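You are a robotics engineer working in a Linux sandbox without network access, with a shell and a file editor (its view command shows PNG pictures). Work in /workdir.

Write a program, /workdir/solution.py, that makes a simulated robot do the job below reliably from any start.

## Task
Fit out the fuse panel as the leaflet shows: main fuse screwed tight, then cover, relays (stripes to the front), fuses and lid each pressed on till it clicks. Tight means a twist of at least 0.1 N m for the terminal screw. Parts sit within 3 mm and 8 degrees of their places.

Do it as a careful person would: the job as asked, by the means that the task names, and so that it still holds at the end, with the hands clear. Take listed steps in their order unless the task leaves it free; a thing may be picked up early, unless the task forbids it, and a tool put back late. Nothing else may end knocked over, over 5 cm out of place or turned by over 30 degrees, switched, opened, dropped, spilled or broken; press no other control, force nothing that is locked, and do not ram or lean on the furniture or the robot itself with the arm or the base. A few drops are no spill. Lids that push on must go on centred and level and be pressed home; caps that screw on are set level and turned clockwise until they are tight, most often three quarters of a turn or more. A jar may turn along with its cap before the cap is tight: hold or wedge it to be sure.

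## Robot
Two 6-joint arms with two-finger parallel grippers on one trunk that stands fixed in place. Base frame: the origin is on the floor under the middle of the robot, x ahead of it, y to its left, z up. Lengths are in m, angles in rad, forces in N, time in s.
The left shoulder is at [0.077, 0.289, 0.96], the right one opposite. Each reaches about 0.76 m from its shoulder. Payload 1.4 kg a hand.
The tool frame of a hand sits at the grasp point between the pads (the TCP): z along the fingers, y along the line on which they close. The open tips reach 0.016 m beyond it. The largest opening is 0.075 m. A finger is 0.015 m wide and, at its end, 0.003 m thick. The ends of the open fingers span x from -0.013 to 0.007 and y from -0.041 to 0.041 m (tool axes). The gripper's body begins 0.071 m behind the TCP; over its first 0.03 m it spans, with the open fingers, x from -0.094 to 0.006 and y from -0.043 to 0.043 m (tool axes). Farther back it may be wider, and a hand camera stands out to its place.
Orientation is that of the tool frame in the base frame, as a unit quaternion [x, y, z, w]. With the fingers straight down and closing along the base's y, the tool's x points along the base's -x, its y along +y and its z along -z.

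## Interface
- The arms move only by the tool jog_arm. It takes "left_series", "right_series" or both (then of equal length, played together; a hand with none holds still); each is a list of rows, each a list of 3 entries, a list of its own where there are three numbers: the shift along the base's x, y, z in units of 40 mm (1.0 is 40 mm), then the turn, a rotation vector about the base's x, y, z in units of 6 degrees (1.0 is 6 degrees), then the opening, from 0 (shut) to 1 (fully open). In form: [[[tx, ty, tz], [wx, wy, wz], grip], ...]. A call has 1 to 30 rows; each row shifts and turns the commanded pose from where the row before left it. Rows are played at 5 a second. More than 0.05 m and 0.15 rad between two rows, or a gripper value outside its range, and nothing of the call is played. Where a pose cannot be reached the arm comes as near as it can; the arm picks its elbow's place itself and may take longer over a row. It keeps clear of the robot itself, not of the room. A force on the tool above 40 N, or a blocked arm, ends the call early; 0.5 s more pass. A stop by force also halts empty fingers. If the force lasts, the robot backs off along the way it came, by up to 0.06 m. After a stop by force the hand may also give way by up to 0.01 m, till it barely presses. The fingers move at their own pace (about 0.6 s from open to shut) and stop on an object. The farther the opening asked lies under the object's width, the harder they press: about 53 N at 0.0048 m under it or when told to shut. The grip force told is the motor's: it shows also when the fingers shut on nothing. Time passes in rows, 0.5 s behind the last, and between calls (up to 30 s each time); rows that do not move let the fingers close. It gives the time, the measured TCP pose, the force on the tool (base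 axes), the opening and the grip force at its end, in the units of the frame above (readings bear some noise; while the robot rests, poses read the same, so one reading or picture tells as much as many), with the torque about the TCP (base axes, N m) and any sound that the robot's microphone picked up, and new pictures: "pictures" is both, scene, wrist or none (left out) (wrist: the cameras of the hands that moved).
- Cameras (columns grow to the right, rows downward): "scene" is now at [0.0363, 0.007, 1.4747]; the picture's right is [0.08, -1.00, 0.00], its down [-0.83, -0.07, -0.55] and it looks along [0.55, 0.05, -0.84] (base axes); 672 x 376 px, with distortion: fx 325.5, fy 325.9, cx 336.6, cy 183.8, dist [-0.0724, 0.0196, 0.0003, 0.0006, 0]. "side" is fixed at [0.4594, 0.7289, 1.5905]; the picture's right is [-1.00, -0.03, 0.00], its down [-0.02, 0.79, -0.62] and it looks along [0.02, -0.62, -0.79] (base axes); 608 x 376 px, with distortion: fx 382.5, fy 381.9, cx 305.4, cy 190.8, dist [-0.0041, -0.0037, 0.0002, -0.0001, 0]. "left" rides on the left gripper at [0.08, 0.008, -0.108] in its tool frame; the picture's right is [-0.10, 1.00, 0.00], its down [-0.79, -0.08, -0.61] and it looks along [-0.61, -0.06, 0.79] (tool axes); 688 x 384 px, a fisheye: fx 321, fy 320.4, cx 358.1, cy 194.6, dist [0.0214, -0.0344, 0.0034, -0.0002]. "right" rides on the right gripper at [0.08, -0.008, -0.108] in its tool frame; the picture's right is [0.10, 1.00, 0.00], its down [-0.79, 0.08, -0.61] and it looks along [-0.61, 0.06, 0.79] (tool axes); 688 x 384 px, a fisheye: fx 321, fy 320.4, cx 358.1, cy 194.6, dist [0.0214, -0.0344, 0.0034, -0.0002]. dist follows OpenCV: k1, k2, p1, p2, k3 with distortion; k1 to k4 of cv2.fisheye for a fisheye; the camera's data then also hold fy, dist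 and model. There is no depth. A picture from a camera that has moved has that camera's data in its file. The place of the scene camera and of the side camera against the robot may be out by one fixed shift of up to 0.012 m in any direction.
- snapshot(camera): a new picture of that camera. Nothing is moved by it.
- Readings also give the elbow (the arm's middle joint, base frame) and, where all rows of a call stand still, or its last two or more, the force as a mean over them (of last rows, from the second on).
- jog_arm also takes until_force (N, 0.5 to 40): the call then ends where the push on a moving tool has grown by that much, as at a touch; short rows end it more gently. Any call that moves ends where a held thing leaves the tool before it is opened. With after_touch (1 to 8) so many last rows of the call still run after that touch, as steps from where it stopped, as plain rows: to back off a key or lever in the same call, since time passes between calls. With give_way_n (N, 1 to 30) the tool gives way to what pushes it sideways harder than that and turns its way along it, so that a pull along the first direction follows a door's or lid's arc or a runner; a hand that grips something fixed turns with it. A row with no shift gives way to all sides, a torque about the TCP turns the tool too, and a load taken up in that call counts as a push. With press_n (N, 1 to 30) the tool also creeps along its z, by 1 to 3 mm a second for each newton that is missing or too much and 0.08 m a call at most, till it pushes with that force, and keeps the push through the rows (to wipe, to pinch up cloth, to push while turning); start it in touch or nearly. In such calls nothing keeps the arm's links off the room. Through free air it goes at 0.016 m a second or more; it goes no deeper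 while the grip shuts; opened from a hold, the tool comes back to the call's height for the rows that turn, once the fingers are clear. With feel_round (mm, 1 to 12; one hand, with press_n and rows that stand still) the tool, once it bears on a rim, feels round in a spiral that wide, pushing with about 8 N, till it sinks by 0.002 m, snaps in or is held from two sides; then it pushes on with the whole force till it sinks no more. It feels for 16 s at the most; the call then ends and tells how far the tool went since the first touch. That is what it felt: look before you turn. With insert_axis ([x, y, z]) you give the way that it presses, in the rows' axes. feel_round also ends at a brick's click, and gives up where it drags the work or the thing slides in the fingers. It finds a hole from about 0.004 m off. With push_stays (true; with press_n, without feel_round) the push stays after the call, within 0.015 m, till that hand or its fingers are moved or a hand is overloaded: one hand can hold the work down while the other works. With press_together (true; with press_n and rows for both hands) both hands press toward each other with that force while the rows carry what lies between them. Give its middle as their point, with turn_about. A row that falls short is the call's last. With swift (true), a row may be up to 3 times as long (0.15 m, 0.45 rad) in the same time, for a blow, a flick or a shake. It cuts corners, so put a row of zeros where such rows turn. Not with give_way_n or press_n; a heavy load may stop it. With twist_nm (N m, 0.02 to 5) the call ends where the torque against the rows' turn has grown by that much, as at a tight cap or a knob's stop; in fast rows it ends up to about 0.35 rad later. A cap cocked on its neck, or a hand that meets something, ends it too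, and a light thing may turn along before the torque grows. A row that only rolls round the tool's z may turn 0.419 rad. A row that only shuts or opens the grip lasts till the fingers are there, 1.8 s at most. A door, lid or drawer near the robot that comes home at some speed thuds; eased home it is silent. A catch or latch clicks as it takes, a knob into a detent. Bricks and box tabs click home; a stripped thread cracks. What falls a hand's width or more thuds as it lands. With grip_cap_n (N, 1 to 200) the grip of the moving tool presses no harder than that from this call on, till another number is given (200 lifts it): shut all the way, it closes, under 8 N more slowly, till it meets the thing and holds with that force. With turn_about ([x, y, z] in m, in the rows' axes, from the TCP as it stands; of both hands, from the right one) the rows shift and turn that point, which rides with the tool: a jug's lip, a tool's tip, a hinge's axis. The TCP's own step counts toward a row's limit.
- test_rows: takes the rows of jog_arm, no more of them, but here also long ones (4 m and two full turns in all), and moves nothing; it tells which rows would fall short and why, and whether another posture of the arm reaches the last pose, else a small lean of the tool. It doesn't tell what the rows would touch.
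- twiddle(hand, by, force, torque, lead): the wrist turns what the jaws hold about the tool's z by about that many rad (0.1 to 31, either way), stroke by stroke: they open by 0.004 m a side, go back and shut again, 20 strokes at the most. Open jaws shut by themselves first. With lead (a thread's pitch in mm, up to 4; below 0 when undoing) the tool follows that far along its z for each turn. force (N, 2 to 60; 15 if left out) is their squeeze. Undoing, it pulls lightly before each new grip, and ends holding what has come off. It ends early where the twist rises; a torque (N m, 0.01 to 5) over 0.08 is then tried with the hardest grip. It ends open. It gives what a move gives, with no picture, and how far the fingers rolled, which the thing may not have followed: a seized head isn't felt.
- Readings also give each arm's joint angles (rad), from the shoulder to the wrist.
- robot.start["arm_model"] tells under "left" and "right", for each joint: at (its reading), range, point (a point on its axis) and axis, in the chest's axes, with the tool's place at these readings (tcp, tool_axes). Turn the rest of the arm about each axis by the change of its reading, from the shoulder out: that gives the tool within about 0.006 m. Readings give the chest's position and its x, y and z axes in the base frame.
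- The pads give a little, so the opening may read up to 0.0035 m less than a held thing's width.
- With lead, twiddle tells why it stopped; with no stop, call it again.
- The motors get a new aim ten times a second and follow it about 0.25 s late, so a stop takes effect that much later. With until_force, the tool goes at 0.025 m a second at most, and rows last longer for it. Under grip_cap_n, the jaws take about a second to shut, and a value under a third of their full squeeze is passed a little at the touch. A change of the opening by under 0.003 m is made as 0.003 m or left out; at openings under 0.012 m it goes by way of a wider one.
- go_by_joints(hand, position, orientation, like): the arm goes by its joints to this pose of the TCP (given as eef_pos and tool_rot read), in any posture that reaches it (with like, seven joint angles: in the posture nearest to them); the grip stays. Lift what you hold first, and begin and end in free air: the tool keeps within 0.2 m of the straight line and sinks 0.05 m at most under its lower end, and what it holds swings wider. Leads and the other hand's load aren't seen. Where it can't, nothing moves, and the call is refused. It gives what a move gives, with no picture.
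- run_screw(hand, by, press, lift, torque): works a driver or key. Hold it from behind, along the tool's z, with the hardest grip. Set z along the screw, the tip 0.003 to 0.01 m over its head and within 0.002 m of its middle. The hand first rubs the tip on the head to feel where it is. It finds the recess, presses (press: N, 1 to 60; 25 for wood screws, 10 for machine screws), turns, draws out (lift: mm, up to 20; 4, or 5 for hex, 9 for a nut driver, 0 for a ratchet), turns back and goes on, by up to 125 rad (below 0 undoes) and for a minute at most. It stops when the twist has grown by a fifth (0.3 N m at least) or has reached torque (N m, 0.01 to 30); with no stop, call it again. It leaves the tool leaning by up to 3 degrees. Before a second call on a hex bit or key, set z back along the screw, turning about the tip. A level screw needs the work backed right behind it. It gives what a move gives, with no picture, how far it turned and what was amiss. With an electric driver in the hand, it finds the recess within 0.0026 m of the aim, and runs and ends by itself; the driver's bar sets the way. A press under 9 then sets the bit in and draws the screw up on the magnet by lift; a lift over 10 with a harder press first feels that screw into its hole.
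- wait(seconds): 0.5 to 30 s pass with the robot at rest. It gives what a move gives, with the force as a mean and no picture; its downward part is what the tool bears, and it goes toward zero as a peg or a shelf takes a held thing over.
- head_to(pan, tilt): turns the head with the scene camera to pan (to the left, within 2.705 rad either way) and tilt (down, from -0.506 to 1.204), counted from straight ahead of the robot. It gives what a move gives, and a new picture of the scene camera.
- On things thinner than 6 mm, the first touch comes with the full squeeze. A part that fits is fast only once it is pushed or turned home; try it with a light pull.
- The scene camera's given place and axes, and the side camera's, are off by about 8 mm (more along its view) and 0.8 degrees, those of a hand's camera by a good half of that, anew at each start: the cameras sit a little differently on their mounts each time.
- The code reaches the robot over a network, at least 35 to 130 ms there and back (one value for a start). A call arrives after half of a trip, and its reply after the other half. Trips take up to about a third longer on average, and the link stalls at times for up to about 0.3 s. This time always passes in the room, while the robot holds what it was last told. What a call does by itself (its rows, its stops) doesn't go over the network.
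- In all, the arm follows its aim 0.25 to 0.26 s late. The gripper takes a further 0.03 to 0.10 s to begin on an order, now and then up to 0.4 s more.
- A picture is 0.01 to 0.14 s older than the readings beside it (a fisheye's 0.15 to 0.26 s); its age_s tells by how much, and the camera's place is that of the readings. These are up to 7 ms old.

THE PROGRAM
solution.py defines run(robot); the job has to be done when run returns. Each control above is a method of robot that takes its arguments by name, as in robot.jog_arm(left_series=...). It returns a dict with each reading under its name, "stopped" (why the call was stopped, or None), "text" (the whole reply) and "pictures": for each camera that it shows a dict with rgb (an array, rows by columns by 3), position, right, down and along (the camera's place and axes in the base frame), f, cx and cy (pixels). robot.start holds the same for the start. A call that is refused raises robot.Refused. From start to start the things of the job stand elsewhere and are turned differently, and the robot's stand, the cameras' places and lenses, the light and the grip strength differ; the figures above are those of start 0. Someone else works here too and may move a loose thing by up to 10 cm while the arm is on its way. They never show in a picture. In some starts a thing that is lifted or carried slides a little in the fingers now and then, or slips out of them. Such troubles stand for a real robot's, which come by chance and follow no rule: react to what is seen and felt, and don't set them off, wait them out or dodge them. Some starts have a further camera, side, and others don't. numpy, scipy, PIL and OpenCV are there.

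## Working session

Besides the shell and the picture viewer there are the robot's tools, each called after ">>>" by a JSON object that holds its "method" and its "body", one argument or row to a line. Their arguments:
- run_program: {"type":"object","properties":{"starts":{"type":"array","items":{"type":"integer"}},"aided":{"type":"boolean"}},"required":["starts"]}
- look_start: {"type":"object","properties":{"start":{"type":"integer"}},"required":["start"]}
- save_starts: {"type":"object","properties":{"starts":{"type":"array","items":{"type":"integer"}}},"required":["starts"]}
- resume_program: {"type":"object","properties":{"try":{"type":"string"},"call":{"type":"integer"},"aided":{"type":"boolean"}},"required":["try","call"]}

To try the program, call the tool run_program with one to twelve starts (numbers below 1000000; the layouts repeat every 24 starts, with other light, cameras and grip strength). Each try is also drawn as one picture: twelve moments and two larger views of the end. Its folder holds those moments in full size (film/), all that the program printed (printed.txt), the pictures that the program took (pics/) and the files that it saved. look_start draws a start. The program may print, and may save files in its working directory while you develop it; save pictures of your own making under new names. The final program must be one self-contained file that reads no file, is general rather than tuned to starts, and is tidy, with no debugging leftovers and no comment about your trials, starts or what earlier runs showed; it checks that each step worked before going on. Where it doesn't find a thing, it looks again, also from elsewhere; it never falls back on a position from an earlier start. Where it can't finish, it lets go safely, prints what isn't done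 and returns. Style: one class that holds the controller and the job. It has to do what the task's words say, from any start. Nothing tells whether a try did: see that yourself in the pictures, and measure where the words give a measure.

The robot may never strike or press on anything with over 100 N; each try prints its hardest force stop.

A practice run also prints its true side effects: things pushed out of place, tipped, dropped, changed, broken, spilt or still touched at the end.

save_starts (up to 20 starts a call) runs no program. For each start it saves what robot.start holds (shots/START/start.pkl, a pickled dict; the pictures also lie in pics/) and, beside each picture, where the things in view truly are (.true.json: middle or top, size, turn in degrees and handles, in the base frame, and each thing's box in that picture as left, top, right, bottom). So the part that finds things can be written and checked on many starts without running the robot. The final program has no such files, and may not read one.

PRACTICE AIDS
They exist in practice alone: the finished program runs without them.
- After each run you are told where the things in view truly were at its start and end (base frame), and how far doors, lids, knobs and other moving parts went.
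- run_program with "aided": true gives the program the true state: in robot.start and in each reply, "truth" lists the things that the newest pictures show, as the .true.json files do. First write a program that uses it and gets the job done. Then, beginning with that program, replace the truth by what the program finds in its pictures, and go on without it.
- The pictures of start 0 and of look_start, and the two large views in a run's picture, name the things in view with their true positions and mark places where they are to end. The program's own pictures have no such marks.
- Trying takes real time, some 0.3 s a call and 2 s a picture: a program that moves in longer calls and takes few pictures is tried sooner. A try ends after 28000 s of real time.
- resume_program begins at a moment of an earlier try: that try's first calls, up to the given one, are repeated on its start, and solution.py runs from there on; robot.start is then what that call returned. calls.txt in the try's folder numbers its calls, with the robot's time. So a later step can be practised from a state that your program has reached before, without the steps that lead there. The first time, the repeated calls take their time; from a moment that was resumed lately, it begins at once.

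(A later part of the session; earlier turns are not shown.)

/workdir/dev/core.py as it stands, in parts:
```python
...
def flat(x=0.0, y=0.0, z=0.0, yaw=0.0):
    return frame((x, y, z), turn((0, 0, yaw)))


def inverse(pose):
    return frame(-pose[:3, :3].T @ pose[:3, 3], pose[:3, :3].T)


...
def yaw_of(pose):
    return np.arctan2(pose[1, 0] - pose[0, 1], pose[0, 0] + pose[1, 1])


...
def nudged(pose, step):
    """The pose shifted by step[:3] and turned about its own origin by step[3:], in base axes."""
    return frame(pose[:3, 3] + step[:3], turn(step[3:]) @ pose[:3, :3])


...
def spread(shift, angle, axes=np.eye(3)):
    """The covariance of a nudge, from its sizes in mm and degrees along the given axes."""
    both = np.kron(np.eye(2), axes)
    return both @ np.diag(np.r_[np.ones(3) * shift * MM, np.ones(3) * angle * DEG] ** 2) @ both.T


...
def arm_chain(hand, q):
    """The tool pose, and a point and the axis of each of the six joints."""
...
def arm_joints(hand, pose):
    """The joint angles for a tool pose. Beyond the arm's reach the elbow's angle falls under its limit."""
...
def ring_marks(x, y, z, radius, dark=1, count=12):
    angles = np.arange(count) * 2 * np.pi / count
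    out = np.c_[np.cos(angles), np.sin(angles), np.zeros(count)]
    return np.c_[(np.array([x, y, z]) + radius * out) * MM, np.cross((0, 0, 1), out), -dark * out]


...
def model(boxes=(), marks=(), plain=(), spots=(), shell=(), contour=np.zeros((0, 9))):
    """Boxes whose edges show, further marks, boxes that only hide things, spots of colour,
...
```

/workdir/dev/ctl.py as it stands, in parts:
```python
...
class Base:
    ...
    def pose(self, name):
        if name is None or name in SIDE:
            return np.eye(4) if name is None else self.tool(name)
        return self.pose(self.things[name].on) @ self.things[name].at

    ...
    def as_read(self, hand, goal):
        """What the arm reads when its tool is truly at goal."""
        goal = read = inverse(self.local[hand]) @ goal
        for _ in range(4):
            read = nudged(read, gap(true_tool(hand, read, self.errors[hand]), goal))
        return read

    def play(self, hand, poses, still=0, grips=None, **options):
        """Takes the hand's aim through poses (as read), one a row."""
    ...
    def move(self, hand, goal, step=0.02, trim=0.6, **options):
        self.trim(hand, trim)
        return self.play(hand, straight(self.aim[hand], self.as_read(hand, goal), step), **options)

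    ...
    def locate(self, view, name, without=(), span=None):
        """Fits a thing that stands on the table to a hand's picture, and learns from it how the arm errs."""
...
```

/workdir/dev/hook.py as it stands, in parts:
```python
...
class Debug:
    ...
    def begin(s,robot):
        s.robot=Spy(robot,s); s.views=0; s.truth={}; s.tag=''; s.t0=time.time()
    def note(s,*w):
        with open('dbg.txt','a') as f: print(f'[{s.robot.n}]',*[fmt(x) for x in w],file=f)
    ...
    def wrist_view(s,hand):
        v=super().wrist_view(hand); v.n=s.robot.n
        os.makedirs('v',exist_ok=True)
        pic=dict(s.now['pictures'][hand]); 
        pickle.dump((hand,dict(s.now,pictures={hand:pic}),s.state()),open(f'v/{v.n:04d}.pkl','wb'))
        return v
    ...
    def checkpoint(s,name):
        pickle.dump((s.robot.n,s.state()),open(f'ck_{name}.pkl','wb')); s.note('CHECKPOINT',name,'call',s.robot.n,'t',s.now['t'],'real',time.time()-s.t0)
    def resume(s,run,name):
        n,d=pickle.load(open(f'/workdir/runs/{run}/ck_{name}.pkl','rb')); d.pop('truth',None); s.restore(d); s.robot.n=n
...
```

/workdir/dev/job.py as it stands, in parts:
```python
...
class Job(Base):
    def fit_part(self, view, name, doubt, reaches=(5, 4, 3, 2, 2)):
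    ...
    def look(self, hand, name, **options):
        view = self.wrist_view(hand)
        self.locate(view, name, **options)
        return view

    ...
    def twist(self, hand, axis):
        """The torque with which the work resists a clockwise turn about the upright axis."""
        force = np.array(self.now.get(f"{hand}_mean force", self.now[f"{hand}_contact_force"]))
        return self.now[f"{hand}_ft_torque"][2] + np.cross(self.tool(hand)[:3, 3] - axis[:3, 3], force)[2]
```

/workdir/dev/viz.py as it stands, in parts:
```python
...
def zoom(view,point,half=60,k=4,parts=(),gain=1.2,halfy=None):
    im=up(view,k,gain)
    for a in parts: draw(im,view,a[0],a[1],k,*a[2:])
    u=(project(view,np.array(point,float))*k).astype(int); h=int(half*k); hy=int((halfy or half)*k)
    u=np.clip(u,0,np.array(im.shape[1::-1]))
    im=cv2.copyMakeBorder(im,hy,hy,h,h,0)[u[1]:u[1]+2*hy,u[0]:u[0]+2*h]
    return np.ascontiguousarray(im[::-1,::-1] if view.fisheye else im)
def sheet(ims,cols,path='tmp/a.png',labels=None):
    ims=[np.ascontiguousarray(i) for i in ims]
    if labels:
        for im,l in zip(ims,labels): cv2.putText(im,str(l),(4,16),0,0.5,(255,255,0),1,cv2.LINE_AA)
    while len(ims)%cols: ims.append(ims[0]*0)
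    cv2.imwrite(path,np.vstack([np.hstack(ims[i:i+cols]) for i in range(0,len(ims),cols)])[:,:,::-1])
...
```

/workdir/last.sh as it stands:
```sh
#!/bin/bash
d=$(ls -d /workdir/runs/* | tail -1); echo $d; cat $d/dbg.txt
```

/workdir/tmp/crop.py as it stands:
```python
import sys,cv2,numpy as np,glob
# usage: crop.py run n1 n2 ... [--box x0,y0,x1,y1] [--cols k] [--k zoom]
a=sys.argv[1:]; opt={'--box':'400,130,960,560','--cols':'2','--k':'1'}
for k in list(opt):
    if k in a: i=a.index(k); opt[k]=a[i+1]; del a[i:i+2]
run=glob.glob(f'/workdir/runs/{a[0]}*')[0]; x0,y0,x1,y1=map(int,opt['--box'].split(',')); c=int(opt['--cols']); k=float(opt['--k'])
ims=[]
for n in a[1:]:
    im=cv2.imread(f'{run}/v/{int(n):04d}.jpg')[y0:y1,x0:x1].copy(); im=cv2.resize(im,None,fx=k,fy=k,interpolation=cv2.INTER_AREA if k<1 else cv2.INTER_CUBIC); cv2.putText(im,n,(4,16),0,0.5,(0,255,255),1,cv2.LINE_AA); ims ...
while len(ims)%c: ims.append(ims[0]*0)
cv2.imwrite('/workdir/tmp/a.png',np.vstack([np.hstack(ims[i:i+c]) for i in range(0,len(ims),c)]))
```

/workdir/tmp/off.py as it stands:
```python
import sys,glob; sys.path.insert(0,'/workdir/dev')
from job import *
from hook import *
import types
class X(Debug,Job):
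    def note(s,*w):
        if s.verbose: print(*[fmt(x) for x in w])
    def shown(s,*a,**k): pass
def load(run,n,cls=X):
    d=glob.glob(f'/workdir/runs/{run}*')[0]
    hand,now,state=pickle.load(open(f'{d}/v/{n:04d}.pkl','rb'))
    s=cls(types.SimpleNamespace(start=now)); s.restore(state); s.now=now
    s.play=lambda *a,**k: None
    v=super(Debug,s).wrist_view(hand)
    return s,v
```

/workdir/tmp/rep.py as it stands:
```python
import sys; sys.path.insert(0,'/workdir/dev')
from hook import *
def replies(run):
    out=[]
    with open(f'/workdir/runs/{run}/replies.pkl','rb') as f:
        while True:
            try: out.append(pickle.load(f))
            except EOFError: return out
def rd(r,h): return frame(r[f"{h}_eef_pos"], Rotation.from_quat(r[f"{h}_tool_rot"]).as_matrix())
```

View /workdir/tmp/a.png

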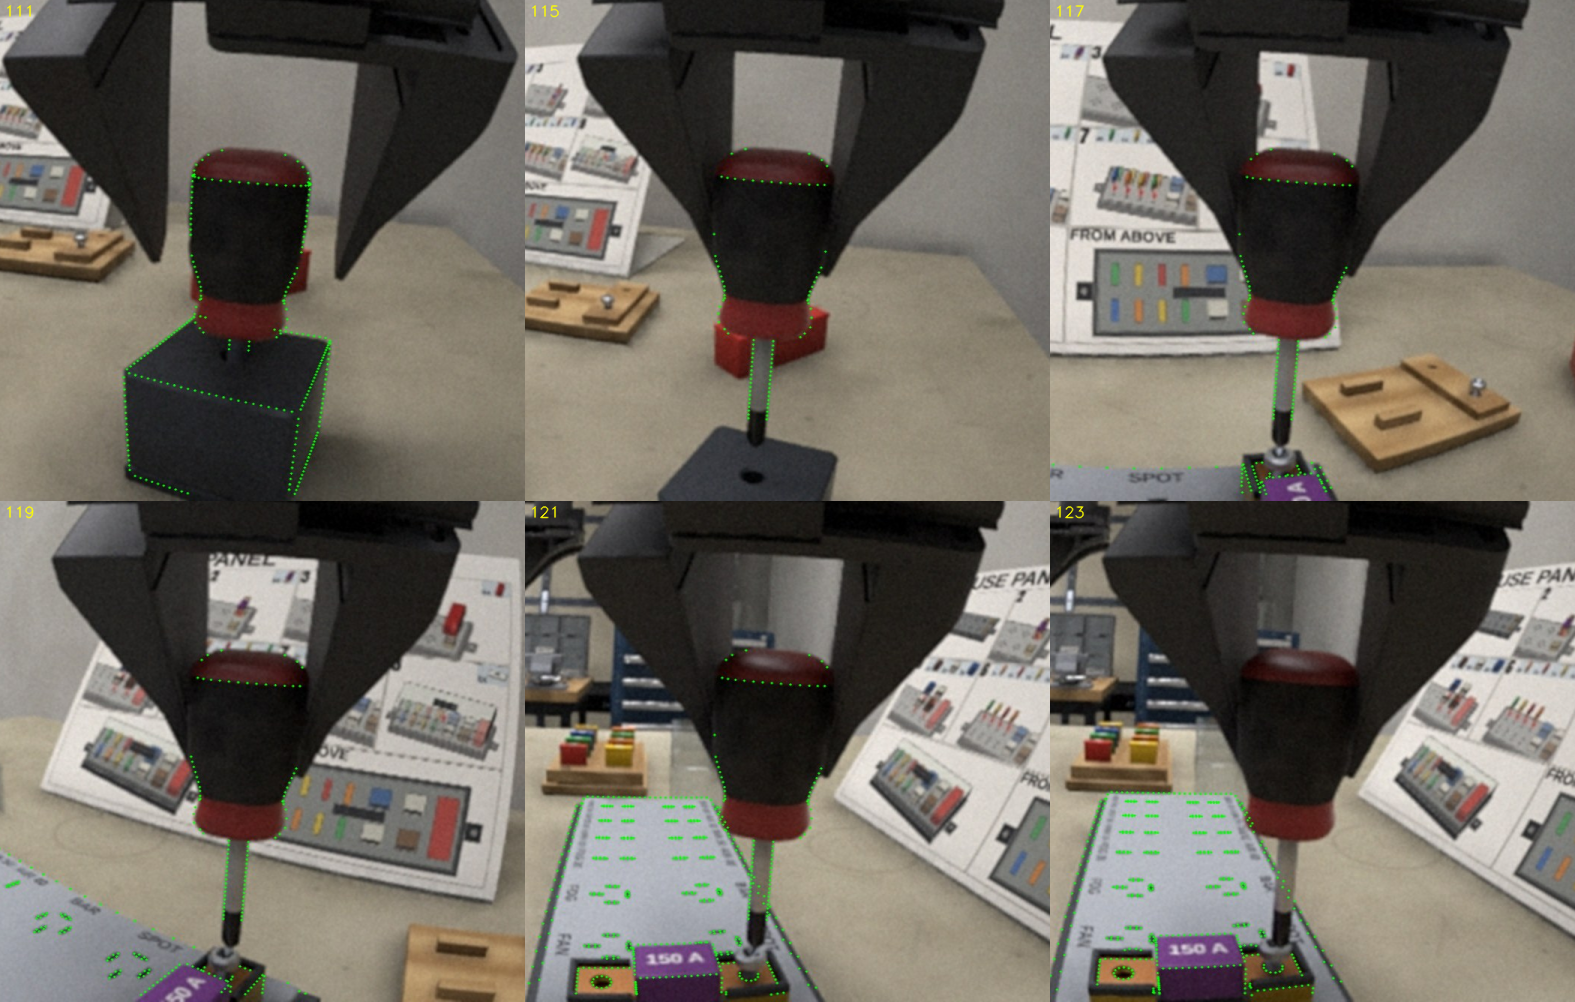

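```bash
cd /workdir; cat > solution.py <<'E'
import sys; sys.path.insert(0,'/workdir/dev')
from job import *
from hook import *
class X(Debug,Job): pass
def run(robot):
    s=X(robot); s.begin(robot); s.resume('020_start16','driver_over')
    try:
        h='right'; P=s.pose('panel'); name='driver'; at=s.things[name].at
        axis=P@flat(0.0254,-0.113,0.0253)
        def goal(z,yaw,off=(0,0)): return axis@flat(off[0],off[1],z*MM,yaw*DEG-s.heading)@inverse(at)
        def say(label):
            D=inverse(axis)@s.pose(name); r=s.now
            sc=[(t['yaw'],t['foot_top_z'][1],t['tilt']) for t in s.last_truth if 'terminal screw' in t['name'] and t['centre'][2]>0.775]
            s.note(label,r['t'],'tip',D[:3,3]/MM,'yaw',(yaw_of(D)+s.heading)/DEG,'lean',D[:2,2]/DEG,'F',np.array(r.get(h+'_mean force',r[h+'_contact_force'])),'tw',s.twist(h,axis),sc)
        def path(a,b,z,n): return [s.as_read(h,goal(z,y)) for y in np.linspace(a,b,n+1)[1:]]
        s.move(h,goal(3,70),5*MM,trim=1); s.look(h,'panel'); say('over')
        s.move(h,goal(1.5,70),5*MM,trim=1); s.look(h,'panel'); say('over')
        sag=gap(s.aim[h],s.as_read(h,goal(1.5,70))); s.note('sag',sag[:3]/MM,sag[3:]/DEG)
        for z in (-1,-3,-5,-7,-9):
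            s.play(h,[s.as_read(h,goal(z,70))],2); say(f'down {z}')
        s.look(h,'panel'); say('seen')
        for a,b in ((70,47),(47,24),(24,0),(0,-24)):
            s.play(h,path(a,b,-9,3),2); say(f'turn {b}')
        v=s.look(h,'panel'); s.fit_part(v,name,spread(1.0,1.0)); say('seen')
        for k in range(3):
            s.play(h,[s.as_read(h,goal(z,-24)) for z in (-2,4)],2); say('up')
            s.play(h,path(-24,70,4,12),2); say('back')
            s.play(h,[s.as_read(h,goal(z,70)) for z in (0,-4,-9)],2); say('down')
            if k==0: v=s.wrist_view(h); s.fit_part(v,name,spread(1.0,1.0))
            s.play(h,path(70,-24,-9,12),2); say('turned')
        v=s.wrist_view(h); s.fit_part(v,name,spread(1.0,1.0))
        s.checkpoint('stroked')
    except Exception: s.note(traceback.format_exc()); raise
E
```

```text
(no output)
```

>>> {"method": "resume_program", "body": {
  "try": "020_start16",
  "call": 123,
  "aided": true
}}

```text
start 16: the program ran to its end; ended at 234 s after 29 calls; force stops 0; side effects: fuse driver is still touched; picture: runs/021_start16/film.png
truly, at the start (base frame, m): main fuse middle [0.581, -0.187, 0.763], turned -81.0 degrees; green fuse middle [0.44, 0.332, 0.771], turned -91.0 degrees; yellow fuse middle [0.393, 0.369, 0.771], turned -91.0 degrees; red fuse middle [0.391, 0.261, 0.771], turned -91.0 degrees; orange fuse middle [0.439, 0.296, 0.771], turned -91.0 degrees; blue fuse middle [0.392, 0.333, 0.771], turned -91.0 degrees; orange fuse middle [0.441, 0.368, 0.771], turned -91.0 degrees; yellow fuse middle [0.439, 0.26, 0.771], turned -91.0 degrees; green fuse middle [0.391, 0.297, 0.771], turned -91.0 degrees; blue relay middle [0.372, -0.259, 0.773], turned -172.0 degrees; white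 relay middle [0.312, -0.206, 0.773], turned -82.0 degrees; white relay middle [0.363, -0.199, 0.773], turned -82.0 degrees; brown relay middle [0.32, -0.266, 0.773], turned 8.0 degrees; terminal screw middle [0.611, -0.241, 0.76], turned -81.0 degrees; terminal cover middle [0.571, -0.374, 0.755], turned 52.0 degrees; fuse panel lid middle [0.555, 0.327, 0.772], turned -95.0 degrees
truly, at the end (base frame, m): main fuse middle [0.465, -0.103, 0.787], turned -90.0 degrees; green fuse middle [0.44, 0.332, 0.771], turned -91.0 degrees; yellow fuse middle [0.393, 0.369, 0.771], turned -91.0 degrees; red fuse middle [0.391, 0.261, 0.771], turned -91.0 degrees; orange fuse middle [0.439, 0.296, 0.771], turned -91.0 degrees; blue fuse middle [0.392, 0.333, 0.771], turned -91.0 degrees; orange fuse middle [0.441, 0.368, 0.771], turned -91.0 degrees; yellow fuse middle [0.439, 0.26, 0.771], turned -91.0 degrees; green fuse middle [0.391, 0.297, 0.771], turned -91.0 degrees; blue relay middle [0.372, -0.259, 0.773], turned -172.0 degrees; white relay middle [0.312, -0.206, 0.773], turned -82.0 degrees; white relay middle [0.363, -0.199, 0.773], turned -82.0 degrees; brown relay middle [0.32, -0.266, 0.773], turned 8.0 degrees; terminal screw middle [0.568, -0.248, 0.76], turned -81.0 degrees; terminal screw middle [0.49, -0.103, 0.787], turned 62.0 degrees; terminal cover middle [0.571, -0.374, 0.755], turned 52.0 degrees
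```

```bash
cd /workdir; ./last.sh
```

```text
/workdir/runs/021_start16
[125] locate panel 0.67 315 [-1.61  1.87  1.09] [0.02 0.04 0.07]
[125] over 186.90 tip [-0.49  0.30  1.98] yaw 70.03 lean [0.04 0.09] F [ 1.49 -0.15 -0.90] tw 0.0094 [(-133.0, 0.795, 0)]
[127] locate panel 0.66 312 [-1.03  1.25  0.87] [-0.05 -0.01 -0.04]
[127] over 188.60 tip [-1.55 -0.00  1.12] yaw 69.99 lean [0.22 0.11] F [ 1.45  0.64 -0.65] tw 0.0390 [(-133.0, 0.795, 0)]
[127] sag [ 0.06 -0.23  0.03] [-0.03 -0.04 -0.08]
[128] down -1 189.90 tip [-1.21  0.19  0.05] yaw 70.02 lean [0.10 0.03] F [0.78 0.17 0.03] tw 0.0296 [(-133.0, 0.795, 0)]
[129] down -3 191.10 tip [-1.07  0.45 -0.26] yaw 70.11 lean [0.07 0.07] F [-1.31 -0.59  2.55] tw -0.0487 [(-133.0, 0.795, 0)]
[130] down -5 192.20 tip [-0.69  0.83 -0.81] yaw 70.02 lean [-0.01 -0.18] F [-1.33 -1.40  5.52] tw 0.0018 [(-133.0, 0.795, 0)]
[131] down -7 193.40 tip [-0.55  1.47 -0.79] yaw 70.05 lean [ 0.01 -0.46] F [-0.44 -1.50  7.09] tw -0.0088 [(-133.0, 0.795, 0)]
[132] down -9 194.60 tip [ 1.00  2.58 -1.05] yaw 70.06 lean [-0.49 -0.82] F [-1.85 -1.70  8.64] tw -0.0278 [(-133.0, 0.795, 0)]
[133] locate panel 0.65 302 [-1.92  0.65 -0.72] [-0.12  0.09  0.10]
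[133] seen 195.30 tip [1.57 2.89 0.37] yaw 70.06 lean [-0.47 -0.85] F [-1.48 -1.46  7.70] tw -0.0287 [(-133.0, 0.795, 0)]
[134] turn 47 197.10 tip [ 4.36  4.23 -2.61] yaw 47.49 lean [-1.14 -0.87] F [-0.10 -0.87  5.15] tw 0.0278 [(-141.0, 0.795, 0)]
[135] turn 24 198.60 tip [ 5.79  2.01 -2.44] yaw 24.28 lean [-1.44 -0.25] F [0.47 0.07 3.04] tw 0.0195 [(-162.0, 0.795, 0)]
[136] turn 0 200.20 tip [ 6.34  0.28 -2.49] yaw 0.32 lean [-1.33  0.14] F [-1.03 -1.43  1.16] tw 0.0238 [(180.0, 0.795, 0)]
[137] turn -24 201.80 tip [ 5.53 -1.88 -2.56] yaw 335.87 lean [-1.29  0.60] F [-0.67 -1.48  2.03] tw 0.0234 [(156.0, 0.795, 0)]
[138] locate panel 0.68 49 [-0.75  1.09 -0.59] [0.08 0.04 0.04]
[138] fit driver 0.77 69 [ 0.04 -0.60  0.24] [-0.22 -0.10  0.03]
[138] seen 202.50 tip [ 4.53 -2.31 -2.28] yaw 335.91 lean [-1.17  0.78] F [-0.63 -1.94  2.24] tw 0.0032 [(156.0, 0.795, 0)]
[139] up 204.10 tip [-0.97 -2.06  4.61] yaw 336.05 lean [0.14 0.80] F [ 0.41 -0.14 -1.68] tw -0.0195 [(155.0, 0.795, 0)]
[140] back 207.50 tip [-0.84 -0.79  6.10] yaw 69.83 lean [-0.17  0.26] F [-0.81 -0.07 -0.36] tw 0.0197 [(155.0, 0.795, 0)]
[141] down 209.10 tip [-2.37  1.47 -0.02] yaw 69.95 lean [ 0.24 -0.76] F [-2.95 -3.29 11.60] tw -0.0016 [(155.0, 0.795, 0)]
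[142] fit driver 0.78 69 [ 0.21 -0.59  0.36] [-0.05 -0.05 -0.03]
[143] turned 213.30 tip [ 6.04 -2.30 -0.04] yaw 336.14 lean [-1.82  1.00] F [-2.01 -1.62  5.74] tw -0.0082 [(62.0, 0.795, 0)]
[144] up 214.70 tip [-0.15 -2.87  3.35] yaw 336.15 lean [0.14 0.85] F [ 0.26  0.16 -1.43] tw -0.0095 [(62.0, 0.795, 0)]
[145] back 218.10 tip [-0.59 -0.81  5.62] yaw 69.70 lean [-0.14  0.10] F [-1.65 -0.09 -0.63] tw -0.0110 [(62.0, 0.795, 0)]
[146] down 219.60 tip [ 0.41 -0.82 -6.18] yaw 69.89 lean [-0.14  0.03] F [ 0.31 -0.12  2.21] tw 0.0102 [(62.0, 0.795, 0)]
[147] turned 223.00 tip [ 0.71  0.48 -7.31] yaw 336.43 lean [-0.09  0.26] F [-0.57 -1.13 -0.31] tw -0.0402 [(62.0, 0.795, 0)]
[148] up 224.40 tip [-0.54 -0.62  2.77] yaw 336.30 lean [0.22 0.51] F [ 0.25 -0.11 -1.43] tw 0.0100 [(62.0, 0.795, 0)]
[149] back 227.80 tip [-0.63 -0.77  6.15] yaw 69.83 lean [0.15 0.05] F [-2.59  0.25 -1.11] tw -0.0119 [(62.0, 0.795, 0)]
[150] down 229.40 tip [ 0.13 -0.25 -6.31] yaw 69.90 lean [ 0.09 -0.11] F [-1.25 -0.43  2.02] tw -0.0306 [(62.0, 0.795, 0)]
[151] turned 232.80 tip [ 0.78 -1.03 -6.31] yaw 336.49 lean [-0.07  0.42] F [-1.52 -1.13 -0.95] tw -0.0016 [(62.0, 0.795, 0)]
[152] fit driver 0.64 58 [ 0.30 -1.12  1.17] [-0.38 -0.34 -0.05]
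[152] CHECKPOINT stroked call 152 t 233.50 real 145.99
```

```bash
cd /workdir; python tmp/crop.py 021 127 133 138 142 152 --box 520,440,820,768 --cols 5 --k 1.1; ls runs/021_start16 runs/021_start16/film
```

```text
runs/021_start16:
calls.txt
ck_stroked.pkl
dbg.txt
film
film.png
pics
printed.txt
replies.pkl
solution.py
v

runs/021_start16/film:
00_153s.png
01_162s.png
02_162s.png
03_171s.png
04_183s.png
05_193s.png
06_193s.png
07_204s.png
08_218s.png
09_233s.png
10_233s.png
11_234s.png
```

View /workdir/tmp/a.png

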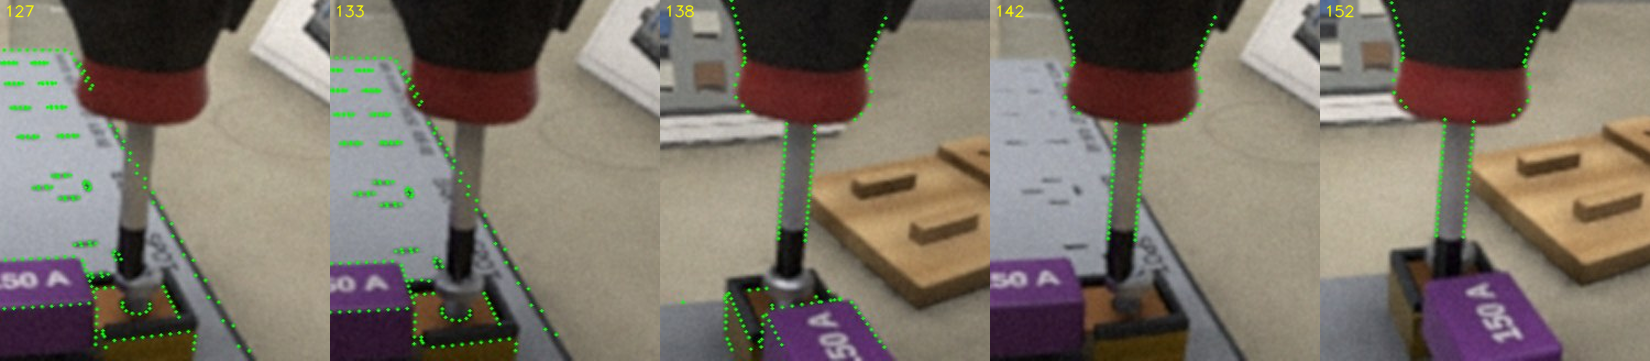

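```bash
cd /workdir/tmp; cat > t34.py <<'E'
from off import *
ims=[];lab=[]
for run,n in (('020',115),('020',117),('020',119),('020',121),('020',123),('021',125),('021',127),('021',133),('021',138),('021',142)):
    s,v=load(run,n); s.verbose=False
    if n!=115: s.locate(v,'panel')
    axis=s.pose('panel')@flat(0.0254,-0.113,0.0253); D=s.pose('driver')
    head=model(marks=[ring_marks(0,0,-1.5,5.5,0,16),ring_marks(0,0,0,0.1,0,1)]); tip=model(marks=[ring_marks(0,0,0,0.1,0,1),ring_marks(0,0,10,3,0,8)])
    v.blockers=[]
    ims.append(zoom(v,D[:3,3]+(0,0,.002),19,8,[(head,axis,(0,255,0)),(tip,D,(255,0,0))],halfy=26,gain=1.6)); lab.append(f'{n} {np.round((inverse(axis)@D)[:3,3]*1e3,1)}')
sheet(ims,5,'a.png',lab)
E
python t34.py
```

```text
(no output)
```

View /workdir/tmp/a.png

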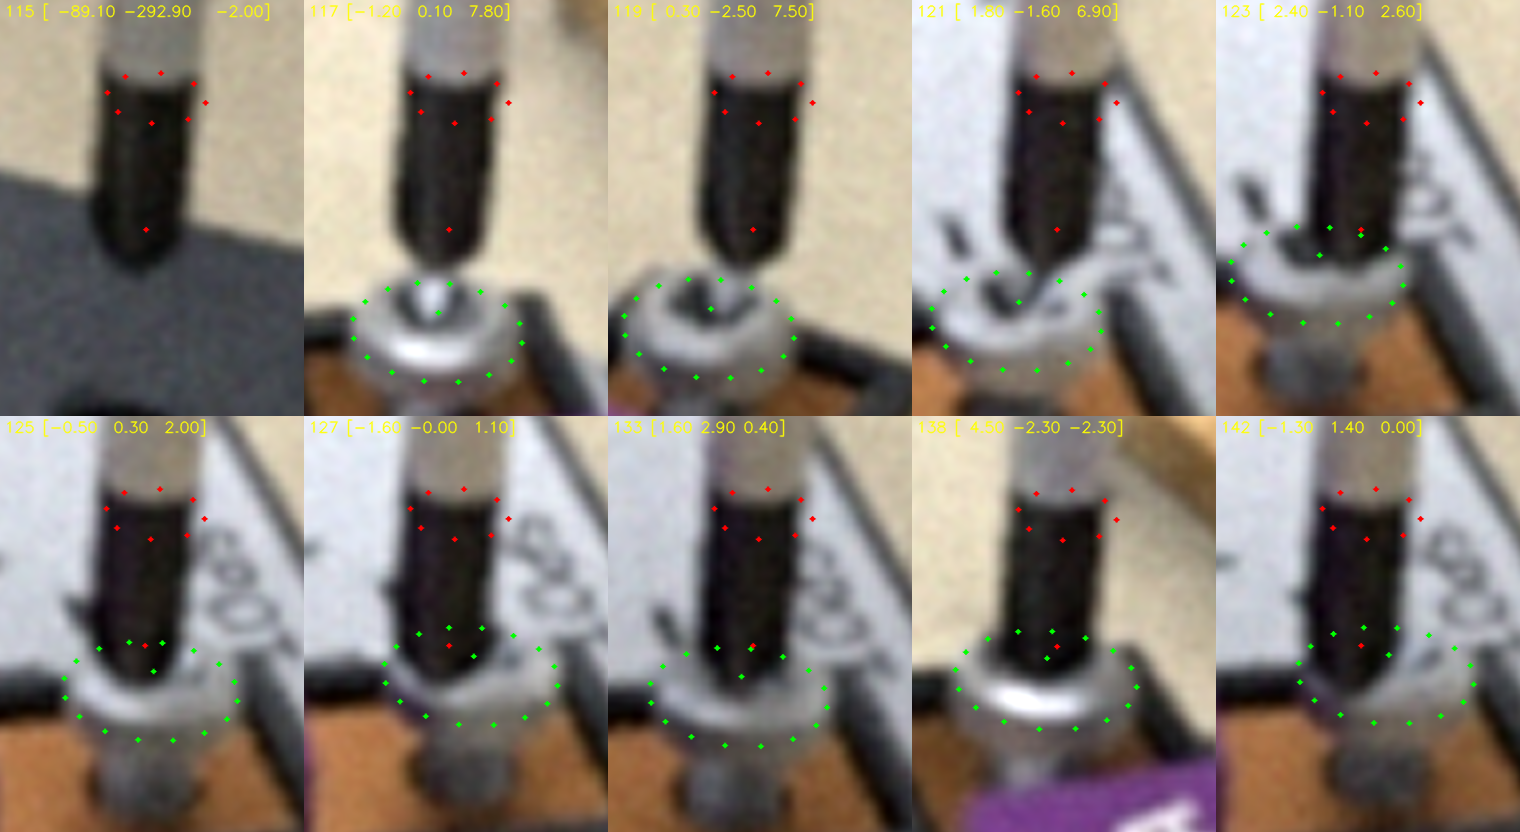

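```bash
cd /workdir/tmp; cat > t35.py <<'E'
from rep import *
def data(run,ck):
    n,d=pickle.load(open(f'/workdir/runs/{ck}','rb')); aim=dict(d['aim']) if 'aim' in d else None
    out=[]
    for n,k,kw,r in replies(run):
        for h in SIDE:
            if h+'_series' in kw:
                for sh,w,g in kw[h+'_series']: aim[h]=nudged(aim[h],np.r_[np.array(sh)*.04,np.array(w)*6*DEG])
                if r['stopped']: aim[h]=rd(r,h); continue
                q=arm_joints(h,rd(r,h)); qa=arm_joints(h,aim[h]); T,pts,ax=arm_chain(h,q)
                F=np.array(r.get(h+'_mean force',r[h+'_contact_force'])); M=np.array(r[h+'_ft_torque'])
                tau=np.array([a@(np.cross(T[:3,3]-p,F)+M) for p,a in zip(pts,ax)])
                out.append((n,h,q-qa,tau,F))
    return out
D=data('021_start16','020_start16/ck_driver_over.pkl')
for n,h,dq,tau,F in D: print(n,dq/DEG,tau,F)
dq=np.array([d[2] for d in D]); tau=np.array([d[3] for d in D])
for j in range(6):
    A=np.c_[dq[:,j],np.ones(len(dq))]; c=np.linalg.lstsq(A,tau[:,j],rcond=None)[0]; print(j,c,np.std(A@c-tau[:,j]))
E
python t35.py; cat ../runs/017_start16/solution.py | head -80; nproc
```

```text
124 [-0.11  0.25 -0.11 -0.27 -0.35 -0.03] [-0.73  0.24 -0.60 -0.58  0.31 -0.13] [ 3.20 -0.20 -1.20]
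125 [-0.07  0.25 -0.09 -0.26 -0.34 -0.11] [-0.35  0.26 -0.17 -0.24  0.16 -0.07] [ 1.49 -0.15 -0.90]
126 [ 0.00  0.13  0.10 -0.18 -0.19  0.02] [ 0.01  0.21 -0.16 -0.20  0.01  0.01] [ 1.10  0.60 -0.70]
127 [ 0.00  0.13  0.10 -0.18 -0.19  0.02] [ 0.03  0.15 -0.29 -0.28  0.04 -0.08] [ 1.45  0.64 -0.65]
128 [-0.00  0.03 -0.02 -0.02 -0.32 -0.07] [-0.05 -0.05 -0.22 -0.13  0.02 -0.03] [0.78 0.17 0.03]
129 [ 0.03 -0.07 -0.30  0.38 -0.31 -0.14] [-0.05 -0.96 -0.28  0.17 -0.11  0.10] [-1.31 -0.59  2.55]
130 [-0.03 -0.26 -0.22  0.25 -0.47  0.02] [-0.34 -2.17 -1.00  0.09 -0.13  0.08] [-1.33 -1.40  5.52]
131 [-0.10 -0.39 -0.39  0.45 -0.77  0.09] [-0.57 -2.96 -1.75 -0.20 -0.14  0.05] [-0.44 -1.50  7.09]
132 [-0.12 -0.67 -0.07 -0.23 -0.95  0.19] [-0.40 -3.48 -1.72  0.02 -0.30  0.15] [-1.85 -1.70  8.64]
133 [-0.15 -0.54 -0.33  0.12 -1.06  0.02] [-0.37 -3.15 -1.62 -0.04 -0.22  0.09] [-1.48 -1.46  7.70]
134 [-0.04 -0.26 -0.02 -1.30 -0.91 -0.13] [-0.33 -2.15 -1.41 -0.35 -0.01 -0.02] [-0.10 -0.87  5.15]
135 [ 0.03 -0.31  0.05 -1.46 -0.05 -0.54] [-0.04 -1.37 -1.12 -0.41  0.00 -0.01] [0.47 0.07 3.04]
136 [-0.03 -0.25 -0.09 -1.40  0.33 -1.04] [-0.40 -0.39  0.13  0.18  0.20 -0.09] [-1.03 -1.43  1.16]
137 [ 0.08 -0.28 -0.07 -1.10  1.27 -0.83] [-0.49 -0.80 -0.19  0.13  0.33 -0.10] [-0.67 -1.48  2.03]
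138 [ 0.05 -0.24 -0.20 -0.92  1.20 -0.81] [-0.72 -0.82 -0.14  0.21  0.41 -0.13] [-0.63 -1.94  2.24]
139 [ 0.20  0.17 -0.08 -0.04  0.72 -0.53] [-0.16  0.74  0.43  0.07 -0.06  0.01] [ 0.41 -0.14 -1.68]
140 [ 0.03 -0.30  0.24 -0.18  0.05 -0.01] [ 0.15  0.27  0.39  0.23 -0.04  0.04] [-0.81 -0.07 -0.36]
141 [-0.21 -0.89 -0.19  0.77 -1.07  0.30] [-0.85 -4.53 -2.01  0.26 -0.30  0.21] [-2.95 -3.29 11.60]
142 [-0.24 -0.84 -0.30  0.92 -1.19  0.17] [-0.69 -4.38 -1.88  0.29 -0.34  0.17] [-3.16 -3.11 11.24]
143 [ 0.27 -0.70  0.33 -1.57  1.78 -1.29] [-0.33 -2.27 -0.85  0.20  0.49 -0.14] [-2.01 -1.62  5.74]
144 [ 0.06  0.31  0.04 -0.43  0.64 -0.81] [ 0.01  0.57  0.29 -0.01 -0.08  0.04] [ 0.26  0.16 -1.43]
145 [-0.05 -0.25  0.35 -0.44 -0.07  0.14] [ 0.27  0.44  0.71  0.40 -0.06  0.07] [-1.65 -0.09 -0.63]
146 [-0.14 -0.12 -0.17  0.06 -0.26 -0.11] [-0.10 -0.95 -0.68 -0.15 -0.06  0.01] [ 0.31 -0.12  2.21]
147 [ 0.15  0.05 -0.06 -0.58  0.22 -0.80] [-0.42  0.24  0.43  0.25  0.13 -0.02] [-0.57 -1.13 -0.31]
148 [ 0.16  0.37 -0.00 -0.49  0.32 -0.68] [-0.09  0.61  0.36  0.04 -0.10  0.02] [ 0.25 -0.11 -1.43]
149 [-0.12 -0.01 -0.25  0.26 -0.27  0.01] [ 0.61  0.70  1.07  0.58 -0.16  0.10] [-2.59  0.25 -1.11]
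150 [-0.17  0.05 -0.41  0.27 -0.46 -0.03] [ 0.03 -0.68 -0.10  0.22 -0.11  0.11] [-1.25 -0.43  2.02]
151 [ 0.03 -0.12  0.01 -0.53  0.23 -1.06] [-0.20  0.60  0.86  0.45  0.04 -0.06] [-1.52 -1.13 -0.95]
152 [ 0.01 -0.18  0.11 -0.65  0.14 -1.09] [-0.34  0.72  1.01  0.53  0.04 -0.07] [-1.59 -1.47 -1.12]
0 [24.14 -0.23] 0.3138134062896976
1 [232.82  -0.18] 0.8325781542314916
2 [105.06  -0.23] 0.8131136093020416
3 [3.23 0.08] 0.275810045891997
4 [12.53  0.02] 0.12737881567810058
5 [7.53 0.05] 0.06743377733292237
import sys; sys.path.insert(0,'/workdir/dev')
from job import *
from hook import *
class X(Debug,Job):
    def fit_in(s,name,seats,h,entry,key):
        s.overlook(h,s.root(name))
        p=s.plan(name,seats,[h]); s.pick(name,p)
        goal=lambda z: raised(p.seat,z)@inverse(s.things[name].at)
        def tr():
            T=[t for t in s.last_truth if key in t['name']]
            if not T: return
            t=min(T,key=lambda t:np.linalg.norm(np.array(t['centre'][:2])-p.seat[:2,3]-(.019,-.01))); return t['centre'],t['yaw'],t['tilt']
        s.travel(h,goal(entry+0.02))
        s.in_hand(s.look(h,'panel'),name); s.move(h,goal(entry+0.003),0.005)
        s.in_hand(s.look(h,'panel'),name); s.off_seat(name,p.seat); s.note(tr())
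        s.plan_=p; s.checkpoint(name.split()[0]+'_over')
        z=entry
        for k in range(16):
            s.move(h,goal(z),0.005,trim=0.5 if k==0 else 0); z-=0.003
            F=np.array(s.now[h+'_contact_force']); click='click' in s.now['text']
            if k%3==1 or click: s.look(h,'panel')
            off=gap(np.eye(4),inverse(p.seat)@s.pose(name))
            s.note('z',z*1e3+3,'F',F,'off',off[:3]*1e3,off[3:]/DEG,tr() if k%3==1 or click else '')
            if click or F[2]>32 or s.now['stopped']: break
        s.trim(h,1); s.move(h,s.tool(h)) if 0 else None
        s.attach(name,'panel',p.seat); s.set_opening(h,p.opening); s.move(h,raised(s.tool(h),0.05))
        v=s.look(h,'panel',without=[name]); s.fit_part(v,name,spread(2,2)); s.note(tr())
        s.checkpoint(name.split()[0]+'_done')
def run(robot):
    s=X(robot); s.begin(robot); s.resume('012_start16','main_placed')
    try:
        P=s.pose('panel'); s.attach('main fuse','panel',P@flat(0,-0.113,0.0143))
        s.fit_in('cover',[P@flat(0,-0.113,0,a) for a in (0,np.pi)],'right',0.025,'cover')
        s.fit_in('relay 10',[P@flat(0.024,-0.07,0)],'right',0.011,'white')
        s.park('right')
        s.fit_in('fuse 01',[P@flat(0.024,0.112,0,a) for a in (0,np.pi)],'left',0.0125,'green')
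        s.fit_in('lid',[P@flat(0,0,-0.0084,a) for a in (0,np.pi)],'left',0.04,'lid')
    except Exception: s.note(traceback.format_exc()); raise
2
```

```bash
cd /workdir/tmp; cat > t36.py <<'E'
from rep import *
def data(run):
    aim={}; out=[]; last=None
    for n,k,kw,r in replies(run):
        for h in SIDE:
            if h+'_series' in kw:
                if h not in aim or r['stopped']: aim[h]=rd(r,h); continue
                mv=0
                for sh,w,g in kw[h+'_series']: aim[h]=nudged(aim[h],np.r_[np.array(sh)*.04,np.array(w)*6*DEG]); mv+=np.linalg.norm(sh)*40
                q=arm_joints(h,rd(r,h)); qa=arm_joints(h,aim[h]); T,pts,ax=arm_chain(h,q)
                F=np.array(r.get(h+'_mean force',r[h+'_contact_force'])); M=np.array(r[h+'_ft_torque'])
                tau=np.array([a@(np.cross(T[:3,3]-p,F)+M) for p,a in zip(pts,ax)])
                out.append((n,h,q-qa,tau,F,mv,M))
    return out
D=data('017_start16')
X=[];Y=[]
for i,(n,h,dq,tau,F,mv,M) in enumerate(D):
    if F[2]>4 or D[min(i+1,len(D)-1)][4][2]>4: print(n,h[0],dq/DEG,tau,F,M)
E
python t36.py
```

```text
80 r [ 0.08  0.10 -0.60  0.30  0.19 -0.21] [-0.22 -0.55 -0.37 -0.07  0.11 -0.00] [ 0.40 -0.30  1.20] [-0.02 -0.01 -0.02]
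81 r [-0.03 -0.05 -0.90  0.85  0.12 -0.31] [ 0.34 -4.27 -2.23 -0.10  0.00  0.01] [-1.70  0.00  9.70] [ 0.08 -0.36  0.01]
82 r [-0.03 -0.06 -0.91  0.87  0.12 -0.31] [ 0.19 -3.95 -2.27 -0.30  0.02  0.05] [-0.72  0.19  8.69] [ 0.09 -0.32 -0.02]
83 r [-0.07 -0.40 -0.94  1.01  0.01 -0.36] [ 0.01 -4.21 -1.38  0.64  0.09 -0.06] [-4.30 -2.00 10.60] [ 0.12 -0.37  0.00]
84 r [-0.06 -0.60 -1.15  1.49  0.13 -0.24] [ 0.61 -7.36 -3.59  0.02 -0.03  0.03] [-3.90 -0.30 17.00] [ 0.17 -0.64 -0.01]
85 r [-0.02 -0.75 -1.33  1.91  0.07 -0.31] [ 0.43 -7.89 -3.39  0.47  0.04 -0.01] [-5.50 -1.50 18.90] [ 0.18 -0.66 -0.02]
86 r [-0.03 -0.78 -1.28  1.89  0.07 -0.32] [ 0.42 -7.92 -3.42  0.47  0.11 -0.04] [-5.43 -1.52 19.01] [ 0.12 -0.67  0.00]
87 r [ 0.05 -0.88 -1.11  2.16 -0.10 -0.32] [ 1.04 -7.86 -3.31  0.54 -0.09 -0.00] [-6.10 -0.30 19.10] [ 0.07 -0.67  0.00]
88 r [ 0.04 -0.88 -0.94  2.31 -0.25 -0.28] [ 0.75 -7.48 -2.62  0.93  0.07 -0.02] [-7.50 -1.60 18.80] [ 0.05 -0.78 -0.04]
89 r [ 0.00 -0.94 -1.22  2.55 -0.21 -0.33] [-0.41 -8.27 -3.34  1.03  0.27 -0.01] [-4.50 -2.80 21.40] [-0.02 -0.08 -0.15]
90 r [ 0.00 -0.94 -1.22  2.55 -0.21 -0.33] [ 0.30 -8.78 -3.73  0.90 -0.01  0.06] [-4.89 -1.20 22.41] [ 0.00 -0.10 -0.15]
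91 r [ 0.02 -1.39 -1.15  2.78 -0.24 -0.24] [  0.77 -10.58  -4.83   0.88  -0.16   0.07] [-4.80  0.00 26.90] [-0.09  0.06 -0.14]
92 r [ 0.06 -1.56 -1.03  2.89 -0.15 -0.33] [  0.39 -11.72  -5.44   0.84  -0.01   0.06] [-4.60 -0.80 29.60] [-0.06  0.01 -0.16]
93 r [ 0.06 -1.44 -1.32  3.57 -0.13 -0.29] [  0.39 -11.81  -5.43   0.93  -0.01   0.07] [-4.50 -0.70 30.00] [-0.08  0.06 -0.18]
94 r [ 0.07 -1.46 -1.28  3.56 -0.13 -0.28] [  0.59 -12.09  -5.46   0.98  -0.07   0.07] [-5.28 -0.64 30.69] [-0.04 -0.04 -0.16]
95 r [ 0.06 -1.71 -1.30  4.08 -0.12 -0.27] [  0.29 -12.86  -5.70   1.12   0.01   0.07] [-5.70 -1.50 32.80] [ 0.02 -0.08 -0.19]
96 r [-0.05 -0.56 -0.56  1.61 -0.25 -0.29] [-0.03 -6.29 -2.78  0.43 -0.16 -0.03] [-2.50 -1.28 15.83] [0.26 0.00 0.01]
116 r [-0.13  0.01 -0.80  0.91 -0.59 -0.32] [ 0.10 -1.15 -0.36  0.26 -0.04 -0.03] [-1.10 -0.40  2.90] [0.01 0.04 0.01]
117 r [-0.13 -0.11 -0.78  1.02 -0.59 -0.32] [ 0.17 -2.58 -1.24  0.09 -0.05 -0.00] [-0.90 -0.10  5.80] [0.04 0.02 0.00]
118 r [-0.13 -0.11 -0.78  1.02 -0.59 -0.32] [-0.04 -2.55 -1.25  0.09  0.06 -0.03] [-0.55 -0.39  5.76] [-0.02  0.03  0.00]
119 r [-0.16 -0.18 -1.03  1.33 -0.59 -0.33] [-0.03 -4.47 -2.39 -0.09  0.05 -0.05] [-0.30 -0.30  9.70] [0.04 0.01 0.03]
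120 r [-0.10 -0.54 -0.88  1.44 -0.52 -0.28] [ 0.32 -5.33 -2.71  0.05 -0.01  0.01] [-1.30  0.10 11.80] [-0.01  0.00 -0.03]
121 r [-0.10 -0.60 -1.15  1.87 -0.58 -0.27] [ 0.49 -6.63 -3.03  0.41 -0.08 -0.02] [-2.90 -0.40 15.20] [ 0.01  0.04 -0.02]
122 r [-0.09 -0.61 -1.16  1.88 -0.59 -0.38] [ 0.15 -6.39 -2.85  0.48  0.04 -0.08] [-2.71 -1.15 14.79] [0.01 0.05 0.01]
123 r [-0.05 -0.87 -0.86  1.55 -0.56 -0.30] [ 0.20 -6.80 -3.15  0.41  0.07 -0.09] [-2.30 -0.80 15.70] [-0.07  0.11  0.00]
124 r [-0.12 -1.20 -0.76  1.72 -0.42 -0.39] [-0.50 -8.27 -3.64  0.68  0.37 -0.21] [-2.70 -2.70 19.40] [-0.10  0.13  0.02]
125 r [-0.07 -1.30 -1.20  2.38 -0.21 -0.36] [  0.35 -10.27  -4.99   0.42   0.12  -0.11] [-2.50 -0.50 23.50] [-0.16  0.23 -0.02]
126 r [ 0.09 -1.18 -1.37  2.56  0.27 -0.36] [  0.32 -10.24  -4.56   0.78   0.19  -0.17] [-4.17 -1.56 23.83] [-0.11  0.10  0.01]
127 r [ 0.17 -1.53 -1.38  2.79  0.20 -0.56] [  1.12 -12.55  -5.52   1.03  -0.04  -0.07] [-6.10 -0.50 29.40] [-0.15  0.17 -0.08]
128 r [ 0.13 -1.70 -1.17  3.05  0.04 -0.44] [  0.82 -12.53  -5.80   0.77   0.08  -0.12] [-4.40 -0.40 29.10] [-0.20  0.22 -0.03]
129 r [ 0.17 -1.76 -1.34  3.33  0.14 -0.52] [  0.86 -12.63  -5.20   1.41   0.06  -0.18] [-6.80 -1.60 30.30] [-0.18  0.23 -0.03]
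130 r [ 0.20 -1.68 -1.44  3.41  0.24 -0.50] [  0.74 -13.01  -5.56   1.21   0.05  -0.20] [-6.14 -1.66 30.78] [-0.08  0.21  0.02]
131 r [ 0.15 -1.92 -1.49  3.89  0.12 -0.52] [  0.62 -13.49  -5.46   1.55   0.00  -0.21] [-7.40 -2.60 32.40] [0.02 0.22 0.01]
132 r [ 0.21 -0.89 -1.32  1.52 -0.36 -0.27] [ 0.61 -9.60 -4.13  0.59 -0.26 -0.02] [-4.96 -1.36 22.03] [ 0.31 -0.01  0.02]
156 l [-0.31 -0.40  0.08  0.21 -0.28  0.16] [ 0.19 -2.01 -1.74 -0.62 -0.06  0.03] [ 2.10 -1.30  3.80] [ 0.03  0.06 -0.02]
157 l [-0.31 -0.58  0.07  0.39 -0.28  0.15] [-0.09 -1.93 -0.92  0.11  0.00 -0.05] [-0.50  0.50  4.70] [-0.01  0.07 -0.03]
158 l [-0.34 -0.76  0.15  0.44 -0.42 -0.09] [ 0.09 -3.54 -1.98 -0.11  0.02 -0.12] [-0.10  0.10  8.10] [ 0.06  0.03 -0.11]
159 l [-0.34 -0.76  0.15  0.44 -0.42 -0.09] [ 0.06 -3.32 -1.78 -0.04 -0.03 -0.07] [-0.37  0.19  7.67] [ 0.00  0.04 -0.07]
160 l [-0.35 -1.14  0.41  0.40 -0.36 -0.17] [ 0.31 -4.62 -1.89  0.47 -0.11 -0.11] [-2.90  0.70 11.50] [ 0.01  0.03 -0.08]
161 l [-0.33 -1.15 -0.05  1.03 -0.30 -0.15] [-0.11 -6.53 -2.89  0.48  0.03 -0.13] [-2.80  1.60 16.00] [ 0.01  0.08 -0.06]
162 l [-0.34 -1.25  0.32  0.65 -0.26 -0.17] [-0.11 -7.13 -3.95 -0.17 -0.03 -0.03] [ 0.00  0.30 16.50] [ 0.00  0.21 -0.02]
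163 l [-0.36 -1.18  0.21  0.80 -0.31 -0.18] [ 0.23 -6.88 -3.76 -0.15 -0.15 -0.03] [-0.48 -0.21 15.90] [-0.02  0.16 -0.05]
164 l [-0.26 -1.42 -0.12  1.36 -0.18 -0.22] [-0.44 -9.51 -5.23 -0.21  0.07 -0.05] [ 0.10  1.00 22.00] [ 0.00  0.25 -0.01]
165 l [-0.23 -1.70 -0.26  1.78 -0.18 -0.20] [  0.07 -10.59  -5.42   0.14  -0.13  -0.02] [-1.80  0.60 25.10] [-0.01  0.29  0.00]
166 l [-0.29 -2.00 -0.21  2.02 -0.19 -0.25] [ -0.15 -11.83  -5.79   0.37  -0.04  -0.08] [-2.80  1.60 28.40] [-0.01  0.28 -0.02]
167 l [-0.28 -2.02 -0.18  2.01 -0.19 -0.24] [  0.02 -11.58  -5.77   0.28  -0.12  -0.04] [-2.51  1.05 27.67] [-0.02  0.29 -0.01]
168 l [-0.30 -2.21  0.05  2.41 -0.22 -0.39] [  0.42 -12.62  -6.13   0.44  -0.25   0.00] [-3.40  0.40 30.50] [-0.01  0.30  0.02]
169 l [-0.33 -2.40 -0.05  2.79 -0.27 -0.40] [  0.24 -13.82  -6.49   0.66  -0.19  -0.07] [-4.30  1.30 33.70] [-0.02  0.29 -0.01]
170 l [-0.27 -1.97 -0.41  2.30 -0.06 -0.27] [ -0.12 -12.34  -5.79   0.45  -0.17  -0.08] [-3.86  2.04 29.64] [-0.22  0.15 -0.05]
```

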